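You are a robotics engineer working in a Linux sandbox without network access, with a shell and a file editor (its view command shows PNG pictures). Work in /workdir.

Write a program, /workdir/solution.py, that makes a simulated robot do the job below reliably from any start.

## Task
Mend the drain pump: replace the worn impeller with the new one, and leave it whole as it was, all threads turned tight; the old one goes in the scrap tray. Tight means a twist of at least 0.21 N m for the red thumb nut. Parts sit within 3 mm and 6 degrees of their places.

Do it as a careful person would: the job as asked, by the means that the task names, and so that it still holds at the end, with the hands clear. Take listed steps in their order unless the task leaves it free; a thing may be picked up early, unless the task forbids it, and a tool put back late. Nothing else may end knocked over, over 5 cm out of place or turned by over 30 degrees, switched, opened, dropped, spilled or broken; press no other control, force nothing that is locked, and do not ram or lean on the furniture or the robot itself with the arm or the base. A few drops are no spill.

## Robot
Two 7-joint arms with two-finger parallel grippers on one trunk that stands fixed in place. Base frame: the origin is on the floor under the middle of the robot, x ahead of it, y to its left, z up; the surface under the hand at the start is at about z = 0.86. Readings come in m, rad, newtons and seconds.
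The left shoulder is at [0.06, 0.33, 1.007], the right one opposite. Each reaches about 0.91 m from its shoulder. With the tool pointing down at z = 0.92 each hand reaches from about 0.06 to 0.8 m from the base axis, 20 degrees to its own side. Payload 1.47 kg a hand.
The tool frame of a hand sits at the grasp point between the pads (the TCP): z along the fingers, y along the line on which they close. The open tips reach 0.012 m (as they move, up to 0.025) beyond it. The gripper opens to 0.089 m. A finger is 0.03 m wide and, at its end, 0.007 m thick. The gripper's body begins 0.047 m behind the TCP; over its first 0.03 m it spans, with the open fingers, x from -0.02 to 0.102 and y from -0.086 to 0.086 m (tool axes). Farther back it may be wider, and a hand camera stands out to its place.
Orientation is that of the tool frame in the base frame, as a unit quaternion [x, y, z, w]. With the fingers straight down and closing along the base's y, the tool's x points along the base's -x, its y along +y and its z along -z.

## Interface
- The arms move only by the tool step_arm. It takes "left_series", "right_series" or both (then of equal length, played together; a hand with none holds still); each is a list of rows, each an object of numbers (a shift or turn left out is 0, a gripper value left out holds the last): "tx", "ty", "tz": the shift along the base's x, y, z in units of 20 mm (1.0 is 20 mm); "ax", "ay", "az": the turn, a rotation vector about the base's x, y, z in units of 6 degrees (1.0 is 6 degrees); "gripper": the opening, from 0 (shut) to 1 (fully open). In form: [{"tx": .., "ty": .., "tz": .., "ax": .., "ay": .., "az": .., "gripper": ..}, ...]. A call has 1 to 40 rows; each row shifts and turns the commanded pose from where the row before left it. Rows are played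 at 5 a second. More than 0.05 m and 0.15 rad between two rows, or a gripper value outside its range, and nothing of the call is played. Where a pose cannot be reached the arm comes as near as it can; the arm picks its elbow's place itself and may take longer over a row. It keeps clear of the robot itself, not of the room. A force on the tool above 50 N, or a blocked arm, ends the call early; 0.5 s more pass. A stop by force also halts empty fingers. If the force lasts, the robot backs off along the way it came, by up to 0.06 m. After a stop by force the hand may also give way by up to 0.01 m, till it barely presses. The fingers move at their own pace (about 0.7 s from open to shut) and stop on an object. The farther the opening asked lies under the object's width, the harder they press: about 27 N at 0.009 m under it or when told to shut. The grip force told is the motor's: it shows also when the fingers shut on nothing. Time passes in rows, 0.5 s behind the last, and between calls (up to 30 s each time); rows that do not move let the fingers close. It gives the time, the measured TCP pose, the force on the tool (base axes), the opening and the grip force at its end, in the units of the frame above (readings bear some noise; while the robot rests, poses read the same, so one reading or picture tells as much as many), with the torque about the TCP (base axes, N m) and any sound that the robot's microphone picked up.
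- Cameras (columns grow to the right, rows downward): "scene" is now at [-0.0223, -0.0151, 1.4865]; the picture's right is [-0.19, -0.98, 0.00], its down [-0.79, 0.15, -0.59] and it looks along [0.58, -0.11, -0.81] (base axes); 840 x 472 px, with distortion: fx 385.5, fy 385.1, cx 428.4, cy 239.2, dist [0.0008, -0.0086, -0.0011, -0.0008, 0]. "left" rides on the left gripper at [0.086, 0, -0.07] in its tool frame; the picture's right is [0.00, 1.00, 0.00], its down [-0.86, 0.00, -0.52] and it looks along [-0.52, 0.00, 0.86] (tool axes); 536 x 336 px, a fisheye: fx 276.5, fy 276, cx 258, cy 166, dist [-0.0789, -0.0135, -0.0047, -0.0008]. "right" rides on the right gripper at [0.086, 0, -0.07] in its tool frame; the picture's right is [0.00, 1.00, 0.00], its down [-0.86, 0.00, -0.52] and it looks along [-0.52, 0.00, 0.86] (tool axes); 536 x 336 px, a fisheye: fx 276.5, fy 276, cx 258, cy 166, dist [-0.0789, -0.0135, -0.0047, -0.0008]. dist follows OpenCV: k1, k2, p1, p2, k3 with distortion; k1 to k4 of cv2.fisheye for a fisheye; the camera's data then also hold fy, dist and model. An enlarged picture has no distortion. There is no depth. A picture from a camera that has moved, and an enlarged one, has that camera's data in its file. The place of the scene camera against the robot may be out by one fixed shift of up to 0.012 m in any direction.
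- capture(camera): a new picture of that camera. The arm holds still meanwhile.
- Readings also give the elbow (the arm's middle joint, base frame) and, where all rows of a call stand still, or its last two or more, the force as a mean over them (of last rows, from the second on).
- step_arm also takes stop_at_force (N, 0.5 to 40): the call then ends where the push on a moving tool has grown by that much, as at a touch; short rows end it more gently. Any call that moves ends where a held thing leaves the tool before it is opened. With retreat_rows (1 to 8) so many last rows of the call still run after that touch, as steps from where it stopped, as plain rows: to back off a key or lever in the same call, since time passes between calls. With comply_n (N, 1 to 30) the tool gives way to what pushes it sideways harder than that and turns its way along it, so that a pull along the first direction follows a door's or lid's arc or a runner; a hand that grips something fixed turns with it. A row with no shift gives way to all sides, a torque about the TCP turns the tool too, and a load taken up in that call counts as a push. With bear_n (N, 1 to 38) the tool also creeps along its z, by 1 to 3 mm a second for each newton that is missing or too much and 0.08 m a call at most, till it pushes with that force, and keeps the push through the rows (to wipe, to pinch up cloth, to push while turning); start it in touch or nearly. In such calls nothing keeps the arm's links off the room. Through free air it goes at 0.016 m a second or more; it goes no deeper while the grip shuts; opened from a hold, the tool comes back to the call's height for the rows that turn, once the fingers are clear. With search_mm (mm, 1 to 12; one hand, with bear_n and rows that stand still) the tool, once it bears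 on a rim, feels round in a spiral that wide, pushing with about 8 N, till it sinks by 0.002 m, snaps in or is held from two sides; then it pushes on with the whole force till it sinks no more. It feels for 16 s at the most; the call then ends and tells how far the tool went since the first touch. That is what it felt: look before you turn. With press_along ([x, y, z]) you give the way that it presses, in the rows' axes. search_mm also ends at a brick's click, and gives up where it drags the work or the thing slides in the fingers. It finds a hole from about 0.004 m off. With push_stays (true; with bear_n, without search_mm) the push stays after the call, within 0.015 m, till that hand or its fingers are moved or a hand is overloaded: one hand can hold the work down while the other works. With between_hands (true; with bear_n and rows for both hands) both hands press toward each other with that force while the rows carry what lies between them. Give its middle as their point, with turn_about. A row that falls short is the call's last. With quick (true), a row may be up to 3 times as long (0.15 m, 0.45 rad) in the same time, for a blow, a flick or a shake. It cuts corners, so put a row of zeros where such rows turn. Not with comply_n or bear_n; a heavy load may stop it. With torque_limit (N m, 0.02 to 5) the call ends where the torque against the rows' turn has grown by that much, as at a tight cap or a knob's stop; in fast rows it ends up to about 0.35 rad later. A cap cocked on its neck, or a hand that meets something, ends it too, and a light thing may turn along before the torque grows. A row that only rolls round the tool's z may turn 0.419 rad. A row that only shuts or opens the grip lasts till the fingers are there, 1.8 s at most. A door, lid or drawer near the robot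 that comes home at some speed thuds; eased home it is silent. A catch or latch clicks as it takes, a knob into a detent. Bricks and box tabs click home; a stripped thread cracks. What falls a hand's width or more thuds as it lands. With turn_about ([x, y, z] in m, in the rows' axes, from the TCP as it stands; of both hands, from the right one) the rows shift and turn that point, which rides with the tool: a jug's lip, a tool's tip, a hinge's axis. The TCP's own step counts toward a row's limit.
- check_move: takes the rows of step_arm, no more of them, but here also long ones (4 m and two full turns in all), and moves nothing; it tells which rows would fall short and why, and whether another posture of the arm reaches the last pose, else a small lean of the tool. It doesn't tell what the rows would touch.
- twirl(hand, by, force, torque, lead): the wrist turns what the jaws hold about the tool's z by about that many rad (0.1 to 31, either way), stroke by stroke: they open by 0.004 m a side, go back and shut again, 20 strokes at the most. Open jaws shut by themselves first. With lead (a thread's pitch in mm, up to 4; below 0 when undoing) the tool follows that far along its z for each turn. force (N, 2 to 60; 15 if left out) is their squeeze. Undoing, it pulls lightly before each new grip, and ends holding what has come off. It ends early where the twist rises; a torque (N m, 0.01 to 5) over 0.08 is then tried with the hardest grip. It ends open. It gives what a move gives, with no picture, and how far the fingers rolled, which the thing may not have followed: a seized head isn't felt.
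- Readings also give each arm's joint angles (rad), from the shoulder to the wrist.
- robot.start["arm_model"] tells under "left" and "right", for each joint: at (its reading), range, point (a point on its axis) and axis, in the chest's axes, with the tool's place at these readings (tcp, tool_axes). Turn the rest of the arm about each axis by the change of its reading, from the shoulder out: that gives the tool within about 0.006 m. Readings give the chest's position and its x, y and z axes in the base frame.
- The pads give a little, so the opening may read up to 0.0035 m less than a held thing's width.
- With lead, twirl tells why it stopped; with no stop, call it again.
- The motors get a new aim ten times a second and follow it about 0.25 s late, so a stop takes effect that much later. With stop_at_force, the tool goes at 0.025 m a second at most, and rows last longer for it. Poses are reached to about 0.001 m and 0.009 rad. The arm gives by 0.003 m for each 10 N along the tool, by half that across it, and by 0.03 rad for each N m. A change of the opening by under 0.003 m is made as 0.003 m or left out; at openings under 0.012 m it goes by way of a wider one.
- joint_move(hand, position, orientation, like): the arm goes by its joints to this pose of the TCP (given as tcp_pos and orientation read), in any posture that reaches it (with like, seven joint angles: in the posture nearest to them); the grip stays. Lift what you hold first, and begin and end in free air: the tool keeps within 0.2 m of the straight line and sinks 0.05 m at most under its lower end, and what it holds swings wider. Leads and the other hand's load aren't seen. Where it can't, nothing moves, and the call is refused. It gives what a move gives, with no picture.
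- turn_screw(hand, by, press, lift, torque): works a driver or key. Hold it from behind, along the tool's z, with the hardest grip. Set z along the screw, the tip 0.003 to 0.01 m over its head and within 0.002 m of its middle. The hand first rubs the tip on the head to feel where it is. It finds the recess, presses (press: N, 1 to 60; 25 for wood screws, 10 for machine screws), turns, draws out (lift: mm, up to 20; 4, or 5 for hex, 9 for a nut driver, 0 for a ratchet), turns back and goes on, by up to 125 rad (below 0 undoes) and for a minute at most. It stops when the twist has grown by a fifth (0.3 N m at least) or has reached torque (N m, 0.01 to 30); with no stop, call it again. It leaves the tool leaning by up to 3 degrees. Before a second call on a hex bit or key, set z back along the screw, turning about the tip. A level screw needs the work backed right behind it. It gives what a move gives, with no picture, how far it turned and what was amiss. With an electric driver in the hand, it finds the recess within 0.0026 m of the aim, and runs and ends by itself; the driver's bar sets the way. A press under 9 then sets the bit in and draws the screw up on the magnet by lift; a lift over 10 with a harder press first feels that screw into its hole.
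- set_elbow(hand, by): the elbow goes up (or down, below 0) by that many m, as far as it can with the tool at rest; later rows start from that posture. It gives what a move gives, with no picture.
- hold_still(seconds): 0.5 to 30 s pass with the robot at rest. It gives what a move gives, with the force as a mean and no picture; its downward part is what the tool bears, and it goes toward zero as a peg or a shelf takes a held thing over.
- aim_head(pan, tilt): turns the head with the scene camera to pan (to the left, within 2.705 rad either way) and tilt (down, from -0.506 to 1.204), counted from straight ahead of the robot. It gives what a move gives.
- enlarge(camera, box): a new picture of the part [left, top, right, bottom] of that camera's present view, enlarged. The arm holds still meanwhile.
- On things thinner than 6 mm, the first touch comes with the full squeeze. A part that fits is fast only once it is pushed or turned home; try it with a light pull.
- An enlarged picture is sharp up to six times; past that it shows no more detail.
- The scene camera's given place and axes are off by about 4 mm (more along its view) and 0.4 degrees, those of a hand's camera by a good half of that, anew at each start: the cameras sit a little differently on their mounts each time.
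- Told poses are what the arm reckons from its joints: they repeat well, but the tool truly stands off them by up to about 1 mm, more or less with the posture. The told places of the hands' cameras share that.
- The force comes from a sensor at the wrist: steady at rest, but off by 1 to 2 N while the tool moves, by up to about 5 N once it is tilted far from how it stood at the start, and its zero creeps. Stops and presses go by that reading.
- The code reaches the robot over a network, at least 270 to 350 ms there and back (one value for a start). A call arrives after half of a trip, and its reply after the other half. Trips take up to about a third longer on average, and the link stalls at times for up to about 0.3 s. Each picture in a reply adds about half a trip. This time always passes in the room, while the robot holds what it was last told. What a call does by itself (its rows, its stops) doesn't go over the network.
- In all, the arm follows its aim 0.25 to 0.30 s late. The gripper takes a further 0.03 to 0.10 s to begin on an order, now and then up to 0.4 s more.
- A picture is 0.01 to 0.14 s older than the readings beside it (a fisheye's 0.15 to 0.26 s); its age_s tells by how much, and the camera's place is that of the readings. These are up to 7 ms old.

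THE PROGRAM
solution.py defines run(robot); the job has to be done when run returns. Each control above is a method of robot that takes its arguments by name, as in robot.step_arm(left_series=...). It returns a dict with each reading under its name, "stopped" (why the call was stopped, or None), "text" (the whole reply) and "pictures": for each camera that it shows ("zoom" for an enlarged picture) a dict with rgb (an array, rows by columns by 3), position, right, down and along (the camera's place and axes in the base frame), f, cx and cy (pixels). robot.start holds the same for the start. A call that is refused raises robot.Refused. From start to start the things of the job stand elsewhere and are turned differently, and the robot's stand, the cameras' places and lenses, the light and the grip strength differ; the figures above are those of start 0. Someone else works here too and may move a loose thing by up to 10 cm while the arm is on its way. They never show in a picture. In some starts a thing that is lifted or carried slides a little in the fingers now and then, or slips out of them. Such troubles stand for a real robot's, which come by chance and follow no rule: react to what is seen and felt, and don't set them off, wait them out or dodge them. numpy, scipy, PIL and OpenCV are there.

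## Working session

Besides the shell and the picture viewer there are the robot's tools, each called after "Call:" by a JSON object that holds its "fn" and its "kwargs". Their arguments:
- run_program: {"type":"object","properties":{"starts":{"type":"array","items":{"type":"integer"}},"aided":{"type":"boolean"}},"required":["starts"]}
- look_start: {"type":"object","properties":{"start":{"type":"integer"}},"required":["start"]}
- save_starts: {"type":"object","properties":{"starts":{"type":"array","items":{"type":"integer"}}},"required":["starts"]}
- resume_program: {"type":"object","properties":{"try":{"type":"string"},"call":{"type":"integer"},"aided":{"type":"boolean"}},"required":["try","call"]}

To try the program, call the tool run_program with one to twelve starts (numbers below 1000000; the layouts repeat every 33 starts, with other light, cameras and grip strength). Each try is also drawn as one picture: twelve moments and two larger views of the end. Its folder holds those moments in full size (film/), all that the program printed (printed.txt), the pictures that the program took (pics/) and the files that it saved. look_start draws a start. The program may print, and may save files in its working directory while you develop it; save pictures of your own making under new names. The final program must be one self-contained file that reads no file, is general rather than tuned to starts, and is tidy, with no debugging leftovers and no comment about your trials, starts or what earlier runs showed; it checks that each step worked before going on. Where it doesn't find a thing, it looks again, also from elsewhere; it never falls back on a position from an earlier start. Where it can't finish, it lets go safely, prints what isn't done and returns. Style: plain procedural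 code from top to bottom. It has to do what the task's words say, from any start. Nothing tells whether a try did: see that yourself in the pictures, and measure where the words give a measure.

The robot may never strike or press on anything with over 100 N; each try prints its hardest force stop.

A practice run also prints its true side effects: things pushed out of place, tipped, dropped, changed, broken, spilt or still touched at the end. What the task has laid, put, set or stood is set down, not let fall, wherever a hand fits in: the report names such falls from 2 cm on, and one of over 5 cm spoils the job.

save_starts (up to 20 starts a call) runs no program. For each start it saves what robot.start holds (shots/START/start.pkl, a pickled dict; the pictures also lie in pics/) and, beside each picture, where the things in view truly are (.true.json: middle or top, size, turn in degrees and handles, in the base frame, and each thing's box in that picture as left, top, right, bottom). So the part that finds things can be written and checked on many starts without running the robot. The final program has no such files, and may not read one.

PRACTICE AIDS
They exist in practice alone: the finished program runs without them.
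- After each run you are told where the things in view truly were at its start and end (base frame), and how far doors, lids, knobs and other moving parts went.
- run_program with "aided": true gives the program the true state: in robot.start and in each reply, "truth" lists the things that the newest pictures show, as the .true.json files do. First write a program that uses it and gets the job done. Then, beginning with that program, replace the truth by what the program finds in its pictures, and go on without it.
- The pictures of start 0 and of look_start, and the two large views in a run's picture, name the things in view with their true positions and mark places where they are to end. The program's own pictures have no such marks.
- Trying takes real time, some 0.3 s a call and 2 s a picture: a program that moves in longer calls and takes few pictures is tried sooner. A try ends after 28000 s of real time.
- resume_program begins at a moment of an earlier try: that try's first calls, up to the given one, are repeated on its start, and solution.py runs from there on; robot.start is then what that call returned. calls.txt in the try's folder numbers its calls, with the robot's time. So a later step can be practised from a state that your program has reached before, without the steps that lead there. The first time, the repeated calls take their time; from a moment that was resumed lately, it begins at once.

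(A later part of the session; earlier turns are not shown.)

```bash
cd /workdir; sed -n 360,620p dev/p8_job.py; cat dev/debug.py dev/build.py; cat tmp/x5.py
```

```text
def roll_rows(angle, pace, lead=0.0):
    """Rows that roll a hand about the vertical and rise by a lead for each turn."""
    count = max(1, math.ceil(abs(angle) / pace))
    return [row([0, 0, lead * angle / count / (2 * math.pi)], [0, 0, angle / count])] * count


def nut_pose(job, name, yaw):
    """The tool round a nut on its stud, with the fingertips clear of the cover."""
    seat = seat_of(job, name, max(job['fitted'][name], 0.0015))
    return pointing_down(seat[:2, 3], seat[2, 3] + PARTS[name]['hold'], yaw)


def reach_nut(job, name, end):
    """Brings the open fingers round a nut at one end of their free arc, and returns that arc."""
    inspect(job, name)
    arc = free_arc(job, name)
    go(job, 'right', over(nut_pose(job, name, arc[end]), TRAVEL - 0.015))
    reach_down(job, 'right', nut_pose(job, name, arc[end]), PARTS[name]['opening'])
    return arc


def take_new_hold(job, name, arc, end):
    """Opens the fingers round a nut and rolls them to one end of the arc; if they were off its axis, after a new look."""
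    if np.linalg.norm(force(job, 'right')[:2]) > 5.5:
        release(job, 'right', name)
        return reach_nut(job, name, end)
    aim, pose = job['aim']['right'], nut_pose(job, name, arc[end])
    straight = nut_pose(job, name, yaw_of(aim))
    play(job, 'right', [fingers_to(PARTS[name]['opening'])] + rows_between('right', aim, straight, 0.01)
         + roll_rows(twist('right', pose) - twist('right', straight), 0.41))
    allow_for_sag(job, 'right')
    settle(job, 'right', pose, 0.0008)
    return arc


def stroke(job, name, rows):
    """Grips a nut as hard as the fingers can, plays the rows and counts the turn."""
    start = twist('right', tool_pose(job, 'right'))
    play(job, 'right', [fingers_to(PARTS[name]['width'] - 0.016), row()] + rows)
    if not holds(job, 'right', PARTS[name]):
        raise RuntimeError(f'the fingers missed the {name}')
    turns = (twist('right', tool_pose(job, 'right')) - start) / (2 * math.pi)
    job['fitted'][name] = min(max(job['fitted'][name] + PITCH * turns, 0.0), THREAD)


def comes_free(job):
    """Whether the gripped nut follows two light pulls."""
    start = tool_pose(job, 'right')[2, 3]
    for _ in range(2):
        if force(job, 'right')[2] < -2.2:
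            return False
        play(job, 'right', [row([0, 0, 0.0012]), row()])
    return force(job, 'right')[2] > -2.2 and tool_pose(job, 'right')[2, 3] > start + 0.001


def unscrew(job, name):
    """Turns a nut off its stud and lifts it away."""
    arc = reach_nut(job, name, 0)
    for _ in range(math.ceil(11 * 2 * math.pi / (arc[1] - arc[0]))):
        stroke(job, name, roll_rows(arc[1] - arc[0], 0.41, PITCH))
        if job['fitted'][name] > THREAD - 0.1 * PITCH and comes_free(job):
            pose = tool_pose(job, 'right')
            close_on(job, 'right', name, upright(pose[:2, 3], pose[2, 3] - PARTS[name]['hold']))
            return draw_out(job, 'right', name)
        arc = take_new_hold(job, name, arc, 0)
    raise RuntimeError(f'the {name} does not come off')


def screw_on(job, name):
    """Puts a nut on its stud and turns it nearly home: were it to bear on its own, it would tip the cover."""
    if name in job['fitted']:
        arc = reach_nut(job, name, 1)
    else:
        fetch(job, 'right', name)
        lower_into_pump(job, name, THREAD)
        job['fitted'][name], job['held'] = THREAD, None
        arc = take_new_hold(job, name, free_arc(job, name), 1)
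    for _ in range(math.ceil(9 * 2 * math.pi / (arc[1] - arc[0]))):
        to_go = 2 * math.pi * max(0.0, job['fitted'][name] - SLACK) / PITCH
        stroke(job, name, roll_rows(-min(to_go, arc[1] - arc[0]), 0.41, PITCH))
        if to_go < arc[1] - arc[0] + 0.2:
            break
        arc = take_new_hold(job, name, arc, 1)
    release(job, 'right', name)
    height = inspect(job, name)
    if height is None or height > SEATED:
        raise RuntimeError(f'the {name} has not gone down its stud')


def wring(job, name):
    """Turns a nut in short steps till it bears well over the twist asked. Returns the most that it bore."""
    arc, borne = reach_nut(job, name, 1), 0.0
    for _ in range(8):
        zero = job['now']['right_ft_torque'][2]
        stroke(job, name, [])
        for _ in range(round(min(1.6, arc[1] - arc[0]) / 0.11)):
            play(job, 'right', roll_rows(-0.11, 0.04))
            borne = max(borne, job['now']['right_ft_torque'][2] - zero)
            if borne > 1.6 * TIGHT:
                break
        log('wring', name, round(borne, 2))  #D
        if borne > 1.25 * TIGHT:
            break
        arc = take_new_hold(job, name, arc, 1)
    release(job, 'right', name)
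    return borne


def tighten(job):
    """Tightens the nuts in turn, twice over, as each changes the load on the other."""
    for _ in range(2):
        twists = {name: wring(job, name) for name in reversed(NUTS)}
    for name in NUTS:
        height = inspect(job, name)
        if twists[name] < TIGHT or height is None or height > SEATED:
            raise RuntimeError(f'the {name} is not tight on the cover')
        if height < -SEATED:
            print(f'Not done: the {name} is tight, but upside down.')
    print('The nuts bear', ' and '.join(f'{twists[name]:.2f}' for name in NUTS), 'N m.')


# ---------------------------------------------------------------- the job

def prepare(job):
    """Clears the head's view, finds the things and measures the right hand's camera."""
    for hand, sense in (('left', -1), ('right', 1)):
        rise = max(0.0, HIGH + 0.02 - job['aim'][hand][2, 3])
        inward = sense * math.copysign(0.14, job['now'][hand + '_joint angles'][6])
        play(job, hand, [row([0, 0, rise / 3], [0, 0, inward])] * 3)
        stand_aside(job, hand)
    view = survey(job)
    seen_at = job['at']['pump']
    calibrate(job)
    shift = (job['at']['pump'] - seen_at)[:3, 3] * [1, 1, 0]
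    if np.linalg.norm(shift) > 0.04:
        raise RuntimeError('the pump has been moved')
    job['scene shift'] = job['scene shift'] + shift
    for name in ('tray', 'new impeller'):
        job['at'][name] = frame(shift) @ job['at'][name]
    map_worktop(job, dict(view, pose=frame(shift) @ view['pose']))
    look_behind_pump(job)


def remove(job, name):
    """Takes a part out of the pump and stands it on the worktop."""
    if name not in job['fitted']:
        fetch(job, 'right', name)
    elif name in NUTS:
        unscrew(job, name)
    else:
        take_out(job, name)
    put_aside(job)


def scrap_worn(job):
    """Takes the worn impeller out and stands it in the tray."""
    name, hand = 'worn impeller', hand_for(job, 'tray')

    def viewpoint():
        return over(job['at']['tray'], TRAVEL, bearing(hand, job['at']['tray'][:2, 3]), 0.03)

    if name in job['fitted']:
        take_out(job, name)
    fetch(job, hand, name)
    find(job, hand, 'tray', viewpoint)
    set_down(job, job['at']['tray'][:2, 3], TABLE + 0.004)
    find(job, hand, 'tray', viewpoint)
    find(job, hand, name, viewpoint)
    if np.linalg.norm((job['at'][name] - job['at']['tray'])[:2, 3]) > 0.02:
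        raise RuntimeError(f'the {name} is not in the tray')


def back_off(job):
    """After a hitch: lifts the working hand straight up, opened unless it carries a part."""
    hand = job['working']
    if hand:
        job['aim'][hand] = tool_pose(job, hand)
        if not job['held']:
            play(job, hand, [fingers_to(np.clip(gap(job, hand) + 0.006, 0.04, 0.089)), row()])
        move(job, hand, *way_up(job['aim'][hand], TRAVEL), stride=0.015, stop_at_force=12)


def attempt(job, title, step, *arguments):
    """Runs a step, and after a hitch runs it again from the state that it left. Returns whether it got done."""
    for _ in range(8):
        try:
            for name in list(job['lost']):
                recover(job, name)
            step(job, *arguments)
            return True
        except (RuntimeError, job['robot'].Refused) as trouble:
            print(f'{title}: {trouble}')
            debug_trouble(job, title, trouble)  #D
            back_off(job)
    return False


def withdraw(job):
    """Leaves the hands empty and clear of the work."""
    if job['held']:
        put_aside(job)
    if job['working']:
        stand_aside(job, job['working'])


def let_go(job):
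    """Lowers what a hand still holds, lets it go if it comes to stand on something, and withdraws."""
    if job['held']:
        hand, name = job['held']['hand'], job['held']['name']
        if move(job, hand, over(job['aim'][hand], TABLE + PARTS[name]['hold'] - 0.01), stride=0.005, stop_at_force=3):
            release(job, hand, name)
    withdraw(job)


def new_job(robot):
    job = dict(robot=robot, now=robot.start, head=robot.start['head pan, tilt'], aim={}, camera={}, at={}, sides={}, lost=set(),
               blocked=[], mistaken=[], held=None, working=None, fitted=dict.fromkeys(('worn impeller', 'strainer', 'cover') + NUTS, 0.0))
    job['scene shift'] = np.zeros(3)
    for hand in SHOULDER:
        job['aim'][hand] = tool_pose(job, hand)
        lens = make_view(robot.start['pictures'][hand])
        job['camera'][hand] = dict(lens=lens, mount=np.linalg.inv(job['aim'][hand]) @ lens['told'], error=np.zeros(6))
    return job


def run(robot):
    steps = [('find the things', prepare)]
    steps += [(f'take off the {name}', remove, name) for name in NUTS + ('cover', 'strainer')]
    steps += [('put the worn impeller in the tray', scrap_worn), ('fit the new impeller', put_in, 'new impeller')]
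    steps += [(f'put back the {name}', put_in, name) for name in ('strainer', 'cover')]
    steps += [(f'screw on the {name}', screw_on, name) for name in NUTS] + [('tighten the nuts', tighten)]
    robot, job = debug_begin(robot)  #D
    if job is None:  #D
        job = new_job(robot)  #D
    #F job = new_job(robot)
    for number, step in enumerate(steps):
        if debug_step(job, number, step[0]): continue  #D
        if not attempt(job, *step):
            print('Not done:', '; '.join(title for title, *_ in steps[number:]))
            break
    job['lost'].clear()
    if not attempt(job, 'clear the hands', withdraw):
        attempt(job, 'let go', let_go)
    debug_end(job)  #D


import pickle, os, time, traceback, copy
DBG = dict(n=0, calls=0, truth=[], rec=[])
def log(*a):
    with open('log.txt', 'a') as f: print(*a, file=f)
class Proxy:
    def __init__(s, r): s.r = r; s.Refused = r.Refused; s.start = r.start
    def __getattr__(s, k):
        def call(**kw):
            DBG['calls'] += 1
            out = getattr(s.r, k)(**kw)
            if out.get('pictures'): DBG['truth'] = out.get('truth', [])
            if k == 'check_move' and 'short' in out['text']: log('check', out['text'])
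            DBG['time'] = out.get('time', DBG.get('time'))
            return out
        return call
def debug_begin(robot):
    p = Proxy(robot); DBG['t0'] = time.time()
    if STATE:
        st = pickle.loads(STATE); job = st['job']; job['robot'] = p; job.setdefault('blocked', []); job.setdefault('mistaken', []); DBG['from'] = st['step']; DBG['calls'] = st['calls']
        for c in job['camera'].values(): c['lens']['rgb'] = np.zeros((336, 536, 3), np.uint8)
        return p, job
    return p, None
def debug_step(job, number, title):
    if number < DBG.get('from', 0) or number > STOP_AFTER: return True
    log(f"===== step {number} {title} calls={DBG['calls']} t={DBG.get('time')} wall={time.time() - DBG['t0']:.0f}")
    j = {k: v for k, v in job.items() if k not in ('robot', 'view', 'survey')}
    j['now'] = {k: v for k, v in job['now'].items() if k not in ('pictures', 'truth', 'text', 'arm_model')}
    j['camera'] = {h: dict(c, lens={k: v for k, v in c['lens'].items() if k not in ('rgb', 'soft')}) for h, c in job['camera'].items()}
    for k in ('bare', 'tall', 'clutter'):
        if k in j: j[k] = j[k].astype(np.float16)
    pickle.dump(dict(job=j, step=number, calls=DBG['calls']), open(f'state{number}.pkl', 'wb'))
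def debug_trouble(job, title, trouble):
    DBG['troubles'] = DBG.get('troubles', 0) + 1
    log('!!!!! TROUBLE', title, trouble, [f'{f.name}:{f.lineno}' for f in traceback.extract_tb(trouble.__traceback__)][1:])
def debug_end(job):
    log(f"===== end calls={DBG['calls']} t={DBG.get('time')} wall={time.time() - DBG['t0']:.0f}")
def trace(job, hand, n, options):
    r = job['now']; T = tool_pose(job, hand)
    log(f"  [{DBG['calls']}] t={r['time']:.0f} {hand[0]} n={n} p={np.round(T[:3,3]*1000,1).tolist()} yaw={math.degrees(yaw_of(T)):.1f}{f' S={math.degrees(math.asin(T[2,0])):.0f}' if tilt_of(T) > .1 else ''} e={np.round((T[:3,3]-job['aim'][hand][:3,3])*1000,1).tolist()} F={r[hand+'_contact_force']} T={r[hand+'_ft_torque']} g={r[hand+'_finger_gap']*1000:.1f} {options or ''} {(r['stopped'] or '')[:60]}")
TRUE = {'pump': 'drain pump motor', 'cover': 'pump cover', 'first nut': 'red thumb nut', 'second nut': 'red thumb nut', 'strainer': 'lint strainer', 'tray': 'scrap tray'}
def record(job, tag, name, view, shape, pose, share):
    DBG['n'] += 1; txt = ''
    part = PARTS[name]
    c = apply(pose, [0, -0.0105 * (name == 'cover'), part['height'] / 2])
    ts = [t for t in DBG['truth'] if t['name'] == TRUE.get(name, name)]
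    t = min(ts, key=lambda t: np.linalg.norm(t['centre'] - c), default=None)
    if t: txt = f"err={np.round((c - t['centre']) * 1000, 1).tolist()} dyaw={math.degrees(wrap(yaw_of(pose) - math.radians(t['yaw']), part['period'] or 6.283)):.1f} truetilt={t.get('tilt')}"
    log(f"  <{DBG['n']}> {tag} {name} share={share:.2f} at={np.round(pose[:3,3]*1000,1).tolist()} yaw={math.degrees(yaw_of(pose)):.1f} tilt={math.degrees(tumble_of(pose)):.1f} {txt}")
    v = {k: x for k, x in view.items() if k not in ('rgb', 'soft')}
    jpg = cv2.imencode('.jpg', view['rgb'][..., ::-1], [cv2.IMWRITE_JPEG_QUALITY, 97])[1]
    with open('rec.pkl', 'ab') as f:
        pickle.dump(dict(n=DBG['n'], tag=tag, name=name, view=v, jpg=jpg, shape=shape, pose=pose, share=share, truth=DBG['truth'], fitted=dict(job['fitted']), held=job['held']), f)
"""build.py [final] [stop=N] [state=path]"""
import sys, re, glob, pickle, zlib, base64
args = dict(a.split('=') if '=' in a else (a, 1) for a in sys.argv[1:])
src = ''.join(open(f).read() for f in sorted(glob.glob('/workdir/dev/p[0-9]_*.py')))
lines = src.split('\n')
if 'final' in args:
    lines = [l.replace('#F ', '') for l in lines if not l.endswith('#D')]
    out = '\n'.join(lines)
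else:
    out = '\n'.join(l for l in lines if not l.strip().startswith('#F ')) + open('/workdir/dev/debug.py').read()
    out += f"\nSTOP_AFTER = {args.get('stop', 99)}\nSTATE = None\n"
    if 'state' in args:
        raw = open(args['state'], 'rb').read()
        print('resume at call', pickle.loads(raw)['calls'])
        out += f"import zlib, base64\nSTATE = zlib.decompress(base64.b64decode({base64.b64encode(zlib.compress(raw))!r}))\n"
    if 'extra' in args:
        out += open(args['extra']).read()
open('/workdir/solution.py', 'w').write(out)
compile(out, 'solution.py', 'exec'); print(len(out.split('\n')), 'lines')

# tumbling practice (practice only): after a part is put aside, it is let fall aslant and has to be righted
def tumble(job, name, rng):
    fetch(job, 'right', name)
    places = GRID[::3, ::3, :2].reshape(-1, 2); places = places[on_map(job['bare'], places) > 0.015]
    places = places[(np.linalg.norm(places - job['at']['pump'][:2, 3], axis=1) < 0.25) & (room_for(job, name, places) > -0.005) & (places[:, 0] > job['front'] + 0.08)]
    for _ in range(400):
        xy = places[rng.integers(len(places))]
        ang = rng.choice([45, 75, 85] if name in NUTS else [80, 88])
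        pose = frame([0, 0, TABLE + (0.035 if ang < 60 else 0.075)]) @ slanted(rng.uniform(0, 6.28), math.radians(ang))
        if slant_room(job, 'right', xy, lifted(pose, 0.03), 0.04) > -0.003 and (ang < 60 or apply(pose, [0, 0, -0.2])[0] + xy[0] < job['front'] + 0.3) and can_get_to(job, 'right', upright(xy, 0.03 * (ang > 60)) @ pose): break
    else:
        log('DROP no place'); return put_aside(job)
    pose = upright(xy, 0.03 * (ang > 60)) @ pose
    travel(job, 'right', over(pose, TRAVEL)); travel(job, 'right', pose)
    log(f'DROP[{name},{ang}]')
    at = held_at(job); release(job, 'right', name); lose(job, name, at)
    go(job, 'right', *way_up(job['aim']['right'], TRAVEL))
_attempt = attempt
RNG = []
def attempt(job, title, step, *a):
    ok = _attempt(job, title, step, *a)
    if not RNG: RNG.append(np.random.default_rng(int(abs(job['at']['pump'][0, 3]) * 1e7)))
    names = {'take off the first nut': ['first nut'] * 3, 'find the things': ['new impeller'] * 2, 'take off the strainer': ['strainer'] * 2 + ['second nut']}.get(title, [])
    for name in names:
        ok = ok and _attempt(job, 'tumble', tumble, name, RNG[0]) and _attempt(job, 'right ' + name, remove, name)
    return ok
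```

```bash
cd /workdir; ls runs | tail -8; grep -n "DROP\|TROUBLE\|laid\|=====" runs/042_start277/log.txt | cut -c1-220 | tail -50
```

```text
040_start284
041_start267
042_start210
042_start252
042_start267
042_start277
042_start284
042_start295
90:DROP fits 0.81 0.42 0
96:!!!!! TROUBLE right new impeller the fingers met something on their way down ['recover:1596', 'reach_down:1272']
105:DROP fits 0.35 0.22 11
112:DROP fits 0.94 0.38 0
119:DROP fits 0.88 0.42 0
136:laid new impeller [0.3163 0.0084 0.8604] 0 0.3
146:DROP fits 0.95 0.28 0
153:DROP fits 0.94 0.46 0
186:DROP[new impeller,80]
196:DROP fits 0.24 0.42 119
203:DROP fits 0.92 0.3 12
210:DROP fits 0.94 0.35 12
227:laid new impeller [0.3152 0.0081 0.8613] 5 -0.9
237:DROP fits 0.95 0.48 0
244:DROP fits 0.85 0.3 1
264:===== step 1 take off the first nut calls=227 t=590.9 wall=877
366:DROP[first nut,85]
376:DROP fits 0.24 0.34 85
383:DROP fits 0.69 0.61 7
390:DROP fits 0.83 0.62 1
396:!!!!! TROUBLE right first nut the right hand did not get where it should ['recover:1586', 'take_aslant:1535', 'reach_down:1269', 'travel:684', 'go:671']
405:DROP fits 0.35 0.31 20
412:DROP fits 0.86 0.57 2
419:DROP fits 0.78 0.61 1
425:!!!!! TROUBLE right first nut the right hand did not get where it should ['recover:1586', 'take_aslant:1535', 'reach_down:1269', 'travel:684', 'go:671']
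434:DROP fits 0.28 0.32 31
441:DROP fits 0.84 0.54 2
448:DROP fits 0.82 0.68 0
454:!!!!! TROUBLE right first nut the right hand did not get where it should ['recover:1586', 'take_aslant:1535', 'reach_down:1269', 'travel:684', 'go:671']
463:DROP fits 0.26 0.35 87
470:DROP fits 0.89 0.53 2
477:DROP fits 0.83 0.64 1
483:!!!!! TROUBLE right first nut the right hand did not get where it should ['recover:1586', 'take_aslant:1535', 'reach_down:1269', 'travel:684', 'go:671']
492:DROP fits 0.31 0.35 42
499:DROP fits 0.87 0.55 2
506:DROP fits 0.82 0.63 1
512:!!!!! TROUBLE right first nut the right hand did not get where it should ['recover:1586', 'take_aslant:1535', 'reach_down:1269', 'travel:684', 'go:671']
521:DROP fits 0.3 0.35 16
528:DROP fits 0.84 0.55 2
535:DROP fits 0.82 0.65 0
541:!!!!! TROUBLE right first nut the right hand did not get where it should ['recover:1586', 'take_aslant:1535', 'reach_down:1269', 'travel:684', 'go:671']
550:DROP fits 0.3 0.29 40
557:DROP fits 0.9 0.54 2
564:DROP fits 0.81 0.63 1
570:!!!!! TROUBLE right first nut the right hand did not get where it should ['recover:1586', 'take_aslant:1535', 'reach_down:1269', 'travel:684', 'go:671']
579:DROP fits 0.25 0.35 40
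586:DROP fits 0.81 0.62 2
593:DROP fits 0.81 0.61 2
599:!!!!! TROUBLE right first nut the right hand did not get where it should ['recover:1586', 'take_aslant:1535', 'reach_down:1269', 'travel:684', 'go:671']
604:===== end calls=521 t=1320.6 wall=1993
```

```bash
cd /workdir; grep -n "DROP\|TROUBLE\|laid\|=====" runs/042_start210/log.txt | cut -c1-220 | tail -50
```

```text
51:DROP fits 0.35 0.23 15
58:DROP fits 0.62 0.97 138
65:DROP fits 0.66 0.96 138
82:laid new impeller [ 0.3606 -0.0774  0.8853] 121 0.6
92:DROP fits 0.67 1.0 138
99:DROP fits 0.63 0.99 138
116:laid new impeller [0.3746 0.1496 0.8828] 56 0.4
126:DROP fits 0.91 0.3 0
133:DROP fits 0.89 0.49 0
169:DROP[new impeller,80]
179:DROP fits 0.9 0.42 0
186:DROP fits 0.79 0.56 0
207:===== step 1 take off the first nut calls=181 t=428.5 wall=622
298:DROP[first nut,45]
308:DROP fits 0.82 0.55 1
315:DROP fits 0.92 0.6 0
350:DROP[first nut,45]
360:DROP fits 0.84 0.66 2
367:DROP fits 0.96 0.65 0
401:!!!!! TROUBLE tumble the right hand did not get where it should ['tumble:1918', 'travel:684', 'go:671']
406:DROP[first nut,75]
416:DROP fits 0.32 0.37 18
423:DROP fits 0.0 0.0 0
450:DROP fits 0.0 0.0 0
451:!!!!! TROUBLE right first nut the first nut is not where it seems to be ['recover:1582', 'track_down:1102']
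460:DROP fits 0.33 0.33 34
467:DROP fits 0.0 0.0 0
494:DROP fits 0.28 0.32 50
495:!!!!! TROUBLE right first nut the first nut is not where it seems to be ['recover:1582', 'track_down:1102']
507:DROP fits 0.33 0.36 15
514:DROP fits 0.0 0.0 0
541:DROP fits 0.0 0.0 0
542:!!!!! TROUBLE right first nut the first nut is not where it seems to be ['recover:1582', 'track_down:1102']
551:DROP fits 0.3 0.34 9
558:DROP fits 0.0 0.0 0
578:!!!!! TROUBLE right first nut the first nut is not to be found ['recover:1582', 'track_down:1098', 'hunt:1058']
586:DROP fits 0.26 0.34 95
593:DROP fits 0.0 0.0 0
620:DROP fits 0.29 0.4 97
621:!!!!! TROUBLE right first nut the first nut is not where it seems to be ['recover:1582', 'track_down:1102']
630:DROP fits 0.27 0.36 45
637:DROP fits 0.0 0.0 0
657:!!!!! TROUBLE right first nut the first nut is not to be found ['recover:1582', 'track_down:1098', 'hunt:1058']
665:DROP fits 0.34 0.35 36
672:DROP fits 0.0 0.0 0
692:!!!!! TROUBLE right first nut the first nut is not to be found ['recover:1582', 'track_down:1098', 'hunt:1058']
700:DROP fits 0.27 0.33 93
707:DROP fits 0.0 0.0 0
727:!!!!! TROUBLE right first nut the first nut is not to be found ['recover:1582', 'track_down:1098', 'hunt:1058']
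728:===== end calls=608 t=1547.9 wall=2574
```

```bash
cd /workdir; sed -n '30,96p;380,398p' runs/042_start277/log.txt | cut -c1-230 | grep -v "^  <.*mount"
```

```text
  [25] t=61 r n=1 p=[355.2, 152.0, 925.0] yaw=58.7 e=[0.1, -0.6, 0.0] F=[0.2, -0.3, 0.3] T=[0.05, 0.02, 0.0] g=32.0  
  [26] t=63 r n=5 p=[355.0, 152.8, 900.3] yaw=58.6 e=[-0.1, 0.2, -0.7] F=[0.4, -0.2, -0.2] T=[0.03, 0.06, 0.0] g=32.0 {'stop_at_force': 6} 
  [27] t=64 r n=2 p=[355.0, 152.9, 900.6] yaw=58.6 e=[-0.0, 0.2, 0.0] F=[0.4, -0.2, -0.1] T=[0.04, 0.06, 0.01] g=14.1  
  [28] t=66 r n=3 p=[355.0, 152.7, 921.1] yaw=58.7 e=[-0.0, -0.0, 0.5] F=[0.4, 0.2, -0.3] T=[-0.04, 0.06, -0.01] g=14.1  
  [30] t=71 r n=17 p=[339.7, 7.5, 1090.0] yaw=-27.7 e=[-0.3, -0.5, -0.0] F=[0.6, 0.0, -0.2] T=[-0.01, 0.1, 0.0] g=14.1  
  [31] t=74 r n=10 p=[339.6, 8.2, 1050.2] yaw=-28.3 S=80 e=[-0.4, 0.2, 0.2] F=[0.8, -0.6, 0.0] T=[0.04, 0.09, 0.01] g=14.1  
  [32] t=78 r n=18 p=[340.0, 7.5, 965.6] yaw=-27.8 S=80 e=[0.0, -0.5, 0.6] F=[1.2, -0.8, 0.0] T=[0.05, 0.1, 0.0] g=14.1 {'stop_at_force': 8} 
DROP[new impeller,80]
  [33] t=80 r n=2 p=[340.0, 7.5, 965.7] yaw=-27.9 S=80 e=[0.0, -0.2, 0.3] F=[1.2, -1.0, 0.0] T=[0.05, 0.1, 0.02] g=32.0  
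  [34] t=81 r n=3 p=[339.9, 7.5, 995.4] yaw=-27.9 S=80 e=[-0.1, -0.2, 0.0] F=[1.2, -1.1, 0.5] T=[0.08, 0.16, 0.03] g=32.0  
  [35] t=84 r n=13 p=[339.5, 7.8, 1090.3] yaw=-27.4 e=[-0.4, 0.2, 0.3] F=[-0.2, -0.6, 0.1] T=[0.1, -0.02, 0.0] g=32.0  
  [36] t=86 r n=4 p=[448.6, -13.3, 1105.0] yaw=-55.0 e=[0.5, -0.4, -0.0] F=[0.0, -0.1, -0.2] T=[0.0, 0.0, 0.01] g=70.1  
  [38] t=90 r n=12 p=[443.4, -40.6, 1105.1] yaw=36.8 e=[-0.3, 0.6, 0.1] F=[0.3, -0.3, -0.3] T=[0.04, 0.04, -0.01] g=70.1  
  [40] t=94 r n=12 p=[472.9, -44.0, 1104.7] yaw=128.8 e=[0.7, 0.8, -0.3] F=[0.2, -0.3, -0.1] T=[0.04, 0.02, 0.0] g=70.1  
  <12> fallen new impeller share=0.36 at=[469.4, -9.7, 981.0] yaw=-131.5 tilt=6.5 err=[100.2, 19.0, 121.0] dyaw=-15.5 truetilt=0
  <13> fallen new impeller share=0.36 at=[469.4, -9.7, 981.0] yaw=-131.5 tilt=6.5 err=[100.2, 19.0, 121.0] dyaw=-15.5 truetilt=0
  <14> fallen new impeller share=0.36 at=[469.4, -9.7, 981.0] yaw=-131.5 tilt=6.5 err=[100.2, 19.0, 121.0] dyaw=-15.5 truetilt=0
DROP fits 0.36 0.29 7
  [42] t=106 r n=22 p=[357.2, 4.8, 1104.9] yaw=-46.1 e=[-0.7, -0.3, -0.1] F=[0.5, -0.3, -0.2] T=[0.05, 0.06, 0.0] g=70.1  
  [44] t=110 r n=12 p=[358.1, -24.8, 1104.5] yaw=45.8 e=[0.2, -1.2, -0.5] F=[-0.1, -0.4, -0.2] T=[0.05, -0.01, 0.0] g=70.1  
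  [46] t=114 r n=12 p=[387.0, -23.1, 1105.0] yaw=137.4 e=[0.4, -0.3, 0.0] F=[0.4, -0.5, -0.1] T=[0.06, 0.05, 0.0] g=70.1  
  <15> fallen new impeller share=0.87 at=[370.6, -31.1, 859.6] yaw=-130.5 tilt=0.0 err=[0.6, -1.0, -0.4] dyaw=-14.5 truetilt=0
  <16> fallen new impeller share=0.87 at=[370.6, -31.1, 859.6] yaw=-130.5 tilt=0.0 err=[0.6, -1.0, -0.4] dyaw=-14.5 truetilt=0
  <17> fallen new impeller share=0.87 at=[370.6, -31.1, 859.6] yaw=-130.5 tilt=0.0 err=[0.6, -1.0, -0.4] dyaw=-14.5 truetilt=0
DROP fits 0.87 0.45 0
  [48] t=121 r n=2 p=[342.4, -4.0, 1104.2] yaw=135.3 e=[0.4, -1.0, -0.8] F=[0.0, -0.5, -0.2] T=[0.08, 0.0, 0.01] g=70.1  
  [50] t=125 r n=12 p=[399.6, -2.9, 1104.3] yaw=43.7 e=[0.2, 0.4, -0.7] F=[0.2, -0.4, -0.2] T=[0.06, 0.02, 0.01] g=70.1  
  [52] t=129 r n=12 p=[396.7, -61.0, 1104.2] yaw=-47.5 e=[-0.8, -0.3, -0.8] F=[0.1, -0.2, -0.2] T=[0.01, 0.01, 0.0] g=70.1  
  <18> fallen new impeller share=0.89 at=[370.6, -31.1, 860.4] yaw=-130.5 tilt=0.4 err=[0.6, -1.2, 0.4] dyaw=-14.5 truetilt=0
  <19> fallen new impeller share=0.89 at=[370.6, -31.1, 860.4] yaw=-130.5 tilt=0.4 err=[0.6, -1.2, 0.4] dyaw=-14.5 truetilt=0
  <20> fallen new impeller share=0.89 at=[370.6, -31.1, 860.4] yaw=-130.5 tilt=0.4 err=[0.6, -1.2, 0.4] dyaw=-14.5 truetilt=0
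DROP fits 0.89 0.44 0
arm room new impeller 0.009
  [54] t=138 r n=23 p=[369.2, -30.9, 1090.6] yaw=142.8 e=[-1.4, 0.3, 0.6] F=[0.4, -0.3, -0.2] T=[0.04, 0.06, 0.01] g=70.1  
  [55] t=139 r n=2 p=[370.3, -30.8, 1050.6] yaw=142.8 e=[-0.3, 0.4, 0.6] F=[0.7, -0.3, -0.4] T=[0.04, 0.11, 0.01] g=32.0  
  [56] t=145 r n=26 p=[370.3, -30.9, 920.9] yaw=142.9 e=[-0.3, 0.3, -0.5] F=[0.1, -0.3, -0.3] T=[0.06, 0.01, 0.01] g=32.0 {'stop_at_force': 8} 
  [57] t=147 r n=5 p=[369.9, -30.7, 904.4] yaw=142.9 e=[0.0, 0.0, 0.0] F=[-0.3, -0.4, -0.2] T=[0.06, -0.05, 0.02] g=32.0 {'stop_at_force': 6} stopped in row 5 (right hand): the force on the tool changed
!!!!! TROUBLE right new impeller the fingers met something on their way down ['recover:1596', 'reach_down:1272']
  [58] t=148 r n=2 p=[369.9, -30.8, 904.4] yaw=142.9 e=[0.0, -0.1, 0.0] F=[-0.3, -0.3, -0.3] T=[0.04, -0.03, 0.01] g=40.0  
  [59] t=157 r n=14 p=[370.2, -30.8, 1090.6] yaw=142.8 e=[0.3, -0.1, 0.6] F=[-0.1, -0.3, -0.3] T=[0.05, 0.0, 0.01] g=40.0 {'stop_at_force': 12} 
  [60] t=163 r n=24 p=[449.5, -13.8, 1104.8] yaw=-54.7 e=[1.4, -0.9, -0.2] F=[0.0, -0.5, -0.3] T=[0.08, -0.01, 0.0] g=70.1  
  [62] t=166 r n=12 p=[445.2, -42.1, 1105.1] yaw=36.8 e=[1.5, -0.9, 0.1] F=[0.4, -0.2, -0.4] T=[0.03, 0.07, 0.01] g=70.1  
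  [64] t=170 r n=12 p=[472.8, -45.4, 1104.9] yaw=128.8 e=[0.6, -0.6, -0.1] F=[-0.3, 0.2, -0.7] T=[-0.03, -0.04, 0.01] g=70.1  
  <21> fallen new impeller share=0.23 at=[437.2, -12.5, 1040.2] yaw=-128.1 tilt=14.8 err=[69.2, 14.8, 179.7] dyaw=-12.1 truetilt=0
  <22> fallen new impeller share=0.23 at=[437.2, -12.5, 1040.2] yaw=-128.1 tilt=14.8 err=[69.2, 14.8, 179.7] dyaw=-12.1 truetilt=0
  <23> fallen new impeller share=0.23 at=[437.2, -12.5, 1040.2] yaw=-128.1 tilt=14.8 err=[69.2, 14.8, 179.7] dyaw=-12.1 truetilt=0
DROP fits 0.23 0.23 15
  [66] t=182 r n=22 p=[357.3, -16.5, 1104.3] yaw=-47.8 e=[0.1, -0.2, -0.7] F=[0.1, -0.2, -0.7] T=[0.03, 0.01, 0.01] g=70.1  
  [68] t=186 r n=12 p=[356.4, -45.6, 1104.4] yaw=44.2 e=[0.2, -0.6, -0.6] F=[0.0, -0.3, -0.7] T=[0.05, -0.01, 0.0] g=70.1  
  [70] t=190 r n=12 p=[385.1, -45.7, 1104.6] yaw=135.5 e=[0.2, -0.6, -0.4] F=[-0.2, -0.2, -0.7] T=[0.03, -0.02, 0.0] g=70.1  
  <24> fallen new impeller share=0.93 at=[370.7, -31.0, 859.8] yaw=-130.6 tilt=0.2 err=[0.7, -1.0, -0.2] dyaw=-14.6 truetilt=0
  <25> fallen new impeller share=0.93 at=[370.7, -31.0, 859.8] yaw=-130.6 tilt=0.2 err=[0.7, -1.0, -0.2] dyaw=-14.6 truetilt=0
  <26> fallen new impeller share=0.93 at=[370.7, -31.0, 859.8] yaw=-130.6 tilt=0.2 err=[0.7, -1.0, -0.2] dyaw=-14.6 truetilt=0
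DROP fits 0.93 0.49 0
  [72] t=197 r n=2 p=[342.2, -3.4, 1105.5] yaw=135.3 e=[0.1, -0.4, 0.5] F=[0.2, 0.1, -0.8] T=[-0.02, 0.03, -0.01] g=70.1  
  [74] t=201 r n=12 p=[400.2, -3.1, 1105.1] yaw=43.8 e=[0.7, 0.1, 0.1] F=[0.2, -0.3, -0.5] T=[0.04, 0.04, 0.01] g=70.1  
  [76] t=205 r n=12 p=[397.9, -60.6, 1105.0] yaw=-47.8 e=[0.3, 0.0, 0.0] F=[-0.1, -0.5, -0.4] T=[0.07, 0.0, 0.01] g=70.1  
  <27> fallen new impeller share=0.81 at=[370.8, -31.0, 860.2] yaw=-130.6 tilt=0.2 err=[0.9, -1.0, 0.2] dyaw=-14.6 truetilt=0
  <28> fallen new impeller share=0.81 at=[370.8, -31.0, 860.2] yaw=-130.6 tilt=0.2 err=[0.9, -1.0, 0.2] dyaw=-14.6 truetilt=0
  <29> fallen new impeller share=0.81 at=[370.8, -31.0, 860.2] yaw=-130.6 tilt=0.2 err=[0.9, -1.0, 0.2] dyaw=-14.6 truetilt=0
DROP fits 0.81 0.42 0
arm room new impeller 0.009
  [78] t=214 r n=23 p=[369.9, -30.6, 1089.0] yaw=142.8 e=[-1.0, 0.5, -1.0] F=[0.1, 0.0, -0.9] T=[-0.01, 0.01, 0.0] g=70.1  
  [79] t=215 r n=1 p=[370.7, -31.1, 1049.6] yaw=142.9 e=[-0.2, -0.0, -0.4] F=[-0.1, 0.1, -0.9] T=[-0.02, -0.01, 0.0] g=32.0  
  [80] t=221 r n=26 p=[370.7, -31.1, 922.3] yaw=142.9 e=[-0.2, -0.0, 1.1] F=[0.1, -0.2, -0.9] T=[0.02, 0.02, 0.01] g=32.0 {'stop_at_force': 8} 
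  [81] t=223 r n=5 p=[370.2, -30.7, 904.4] yaw=143.0 e=[0.0, 0.0, 0.0] F=[0.1, -0.1, -0.7] T=[0.01, 0.03, 0.01] g=32.0 {'stop_at_force': 6} stopped in row 5 (right hand): the force on the tool changed
!!!!! TROUBLE right new impeller the fingers met something on their way down ['recover:1596', 'reach_down:1272']
  <72> fallen first nut share=0.69 at=[428.4, -79.4, 866.3] yaw=-103.8 tilt=7.1 err=[0.9, -1.5, -1.7] dyaw=-33.8 truetilt=0
  <73> fallen first nut share=0.69 at=[428.4, -79.4, 866.3] yaw=-103.8 tilt=7.1 err=[0.9, -1.5, -1.7] dyaw=-33.8 truetilt=0
  <74> fallen first nut share=0.69 at=[428.4, -79.4, 866.3] yaw=-103.8 tilt=7.1 err=[0.9, -1.5, -1.7] dyaw=-33.8 truetilt=0
DROP fits 0.69 0.61 7
  [340] t=845 r n=2 p=[404.4, -46.7, 1104.7] yaw=126.0 e=[0.0, -0.5, -0.3] F=[-0.7, -0.7, -0.7] T=[0.11, -0.09, 0.01] g=69.6  
  [342] t=849 r n=12 p=[461.3, -55.7, 1105.2] yaw=34.3 e=[0.4, 0.2, 0.2] F=[-0.3, -0.8, -1.0] T=[0.12, -0.04, 0.01] g=69.6  
  [344] t=852 r n=12 p=[448.7, -111.7, 1105.2] yaw=-57.5 e=[-0.8, 0.5, 0.2] F=[0.0, -0.3, -0.6] T=[0.05, 0.0, 0.01] g=69.6  
  <75> fallen first nut share=0.83 at=[427.3, -78.0, 867.7] yaw=-104.0 tilt=1.2 err=[0.1, -1.0, -0.3] dyaw=-34.0 truetilt=0
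  <76> fallen first nut share=0.83 at=[427.3, -78.0, 867.7] yaw=-104.0 tilt=1.2 err=[0.1, -1.0, -0.3] dyaw=-34.0 truetilt=0
  <77> fallen first nut share=0.83 at=[427.3, -78.0, 867.7] yaw=-104.0 tilt=1.2 err=[0.1, -1.0, -0.3] dyaw=-34.0 truetilt=0
DROP fits 0.83 0.62 1
arm room first nut -0.039
option 0.0031 [ 0.423 -0.078  0.898] twist -35 slant 35
  [347] t=859 r n=7 p=[423.0, -78.3, 1089.3] yaw=0.2 e=[-0.2, -0.3, -0.7] F=[-0.2, -0.6, -1.0] T=[0.09, -0.02, 0.0] g=69.6  
  [348] t=861 r n=5 p=[422.4, -78.5, 1049.8] yaw=-0.0 S=35 e=[-0.8, -0.5, -0.2] F=[-0.2, -1.0, -0.9] T=[0.12, -0.08, 0.09] g=37.6  
  [349] t=864 r n=26 p=[422.4, -78.1, 1014.2] yaw=0.1 S=35 e=[0.0, 0.0, 0.0] F=[-3.2, -1.6, 1.0] T=[0.14, -0.04, 0.13] g=37.6 {'stop_at_force': 8} stopped in row 10 (right hand): the force on the tool change
!!!!! TROUBLE right first nut the right hand did not get where it should ['recover:1586', 'take_aslant:1535', 'reach_down:1269', 'travel:684', 'go:671']
  [350] t=865 r n=2 p=[422.1, -78.2, 1014.3] yaw=0.0 S=35 e=[-0.3, -0.1, 0.1] F=[-1.1, -1.0, -0.7] T=[0.14, -0.14, 0.1] g=43.5  
  [351] t=870 r n=11 p=[422.4, -77.9, 1090.2] yaw=0.3 e=[0.0, 0.2, 0.2] F=[-0.5, -0.2, -1.1] T=[0.03, -0.07, 0.02] g=43.5 {'stop_at_force': 12} 
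```

```bash
cd /workdir; sed -n '396,424p' runs/042_start210/log.txt | cut -c1-230
```

```text
  [353] t=824 r n=2 p=[635.6, -268.2, 887.1] yaw=6.1 e=[-0.2, 0.1, 0.2] F=[0.4, 0.0, 0.4] T=[0.02, 0.07, 0.0] g=27.4  
  [354] t=825 r n=3 p=[636.1, -268.0, 907.4] yaw=6.1 e=[0.3, 0.3, 0.5] F=[0.4, -0.1, 0.1] T=[0.01, 0.07, 0.0] g=27.4  
  [356] t=828 r n=11 p=[579.7, -303.8, 1089.6] yaw=-18.8 e=[-0.3, 0.2, -0.4] F=[0.3, 0.1, -0.2] T=[-0.01, 0.05, 0.0] g=27.4  
  [357] t=831 r n=10 p=[579.6, -304.4, 1049.9] yaw=-19.2 S=75 e=[-0.4, -0.4, -0.1] F=[2.6, -4.4, 1.6] T=[0.28, 0.33, 0.52] g=27.4  
  [358] t=835 r n=17 p=[580.7, -304.6, 999.2] yaw=-19.4 S=74 e=[0.0, 0.0, 0.0] F=[2.5, -5.6, 2.9] T=[0.37, 0.42, 0.56] g=27.4 {'stop_at_force': 8} stopped in row 13 (right hand): the force on the tool change
!!!!! TROUBLE tumble the right hand did not get where it should ['tumble:1918', 'travel:684', 'go:671']
  [359] t=841 r n=16 p=[579.7, -304.2, 1090.2] yaw=-19.2 e=[-1.0, 0.4, 0.2] F=[0.5, 0.0, 0.0] T=[0.0, 0.06, -0.01] g=27.4 {'stop_at_force': 12} 
  [361] t=844 r n=9 p=[387.4, -147.7, 1090.3] yaw=-13.2 e=[-0.6, 0.3, 0.3] F=[0.5, -0.1, 0.3] T=[0.01, 0.05, 0.01] g=27.4  
  [362] t=847 r n=10 p=[388.7, -148.1, 1050.1] yaw=-13.7 S=75 e=[0.7, -0.1, 0.1] F=[2.8, -4.3, 2.0] T=[0.26, 0.37, 0.54] g=27.4  
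  [363] t=852 r n=18 p=[388.7, -147.5, 965.2] yaw=-13.6 S=75 e=[0.7, 0.5, 0.2] F=[2.8, -4.4, 2.2] T=[0.28, 0.4, 0.55] g=27.4 {'stop_at_force': 8} 
DROP[first nut,75]
  [364] t=853 r n=2 p=[388.7, -147.3, 965.6] yaw=-13.6 S=75 e=[0.3, 0.4, 0.5] F=[2.9, -4.4, 2.1] T=[0.26, 0.38, 0.55] g=38.0  
  [365] t=854 r n=3 p=[388.3, -147.8, 995.6] yaw=-13.9 S=75 e=[-0.1, -0.1, 0.5] F=[2.7, -4.5, 1.8] T=[0.26, 0.33, 0.57] g=38.0  
  [366] t=858 r n=13 p=[388.5, -147.3, 1090.5] yaw=-13.7 e=[0.2, 0.5, 0.5] F=[0.7, 0.2, -0.1] T=[-0.04, 0.08, 0.0] g=38.0  
  [367] t=860 r n=8 p=[517.5, -152.0, 1104.1] yaw=-72.8 e=[0.4, -0.7, -0.9] F=[0.6, 0.2, 0.5] T=[-0.05, 0.08, -0.02] g=69.9  
  [369] t=864 r n=12 p=[503.9, -176.8, 1104.5] yaw=19.0 e=[-0.3, 0.1, -0.5] F=[0.5, 0.2, 0.1] T=[-0.04, 0.09, -0.01] g=69.9  
  [371] t=868 r n=12 p=[530.5, -188.6, 1104.2] yaw=110.7 e=[0.3, 0.5, -0.8] F=[0.3, 0.1, 0.3] T=[-0.03, 0.05, 0.0] g=69.9  
  <66> fallen first nut share=0.32 at=[523.5, -106.7, 1019.3] yaw=76.8 tilt=17.6 err=[-7.3, 112.2, 32.0] dyaw=156.8 truetilt=0
  <67> fallen first nut share=0.32 at=[523.5, -106.7, 1019.3] yaw=76.8 tilt=17.6 err=[-7.3, 112.2, 32.0] dyaw=156.8 truetilt=0
  <68> fallen first nut share=0.32 at=[523.5, -106.7, 1019.3] yaw=76.8 tilt=17.6 err=[-7.3, 112.2, 32.0] dyaw=156.8 truetilt=0
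DROP fits 0.32 0.37 18
  [373] t=881 r n=22 p=[404.6, -136.2, 1105.1] yaw=-65.1 e=[-1.4, -0.9, 0.1] F=[0.6, 0.2, 0.1] T=[-0.05, 0.08, 0.0] g=69.9  
  [375] t=884 r n=12 p=[396.2, -162.6, 1104.7] yaw=26.9 e=[-0.3, -0.3, -0.3] F=[0.2, 0.3, 0.2] T=[-0.06, 0.04, 0.0] g=69.9  
  [377] t=888 r n=12 p=[424.2, -170.3, 1104.0] yaw=118.2 e=[0.4, 0.8, -1.0] F=[0.5, 0.0, -0.2] T=[-0.01, 0.07, 0.0] g=69.9  
  <69> fallen first nut share=0.00 at=[0.0, 0.0, 0.0] yaw=0.0 tilt=0.0 err=[-87.0, 155.0, -46.0] dyaw=-19.0 truetilt=0
  <70> fallen first nut share=0.00 at=[0.0, 0.0, 0.0] yaw=0.0 tilt=0.0 err=[-87.0, 155.0, -46.0] dyaw=-19.0 truetilt=0
  <71> fallen first nut share=0.00 at=[0.0, 0.0, 0.0] yaw=0.0 tilt=0.0 err=[-87.0, 155.0, -46.0] dyaw=-19.0 truetilt=0
DROP fits 0.0 0.0 0
  [379] t=892 r n=12 p=[388.2, -167.6, 1140.5] yaw=26.2 e=[0.7, -0.8, 0.5] F=[0.3, 0.3, 0.0] T=[-0.05, 0.05, 0.01] g=69.9  
```

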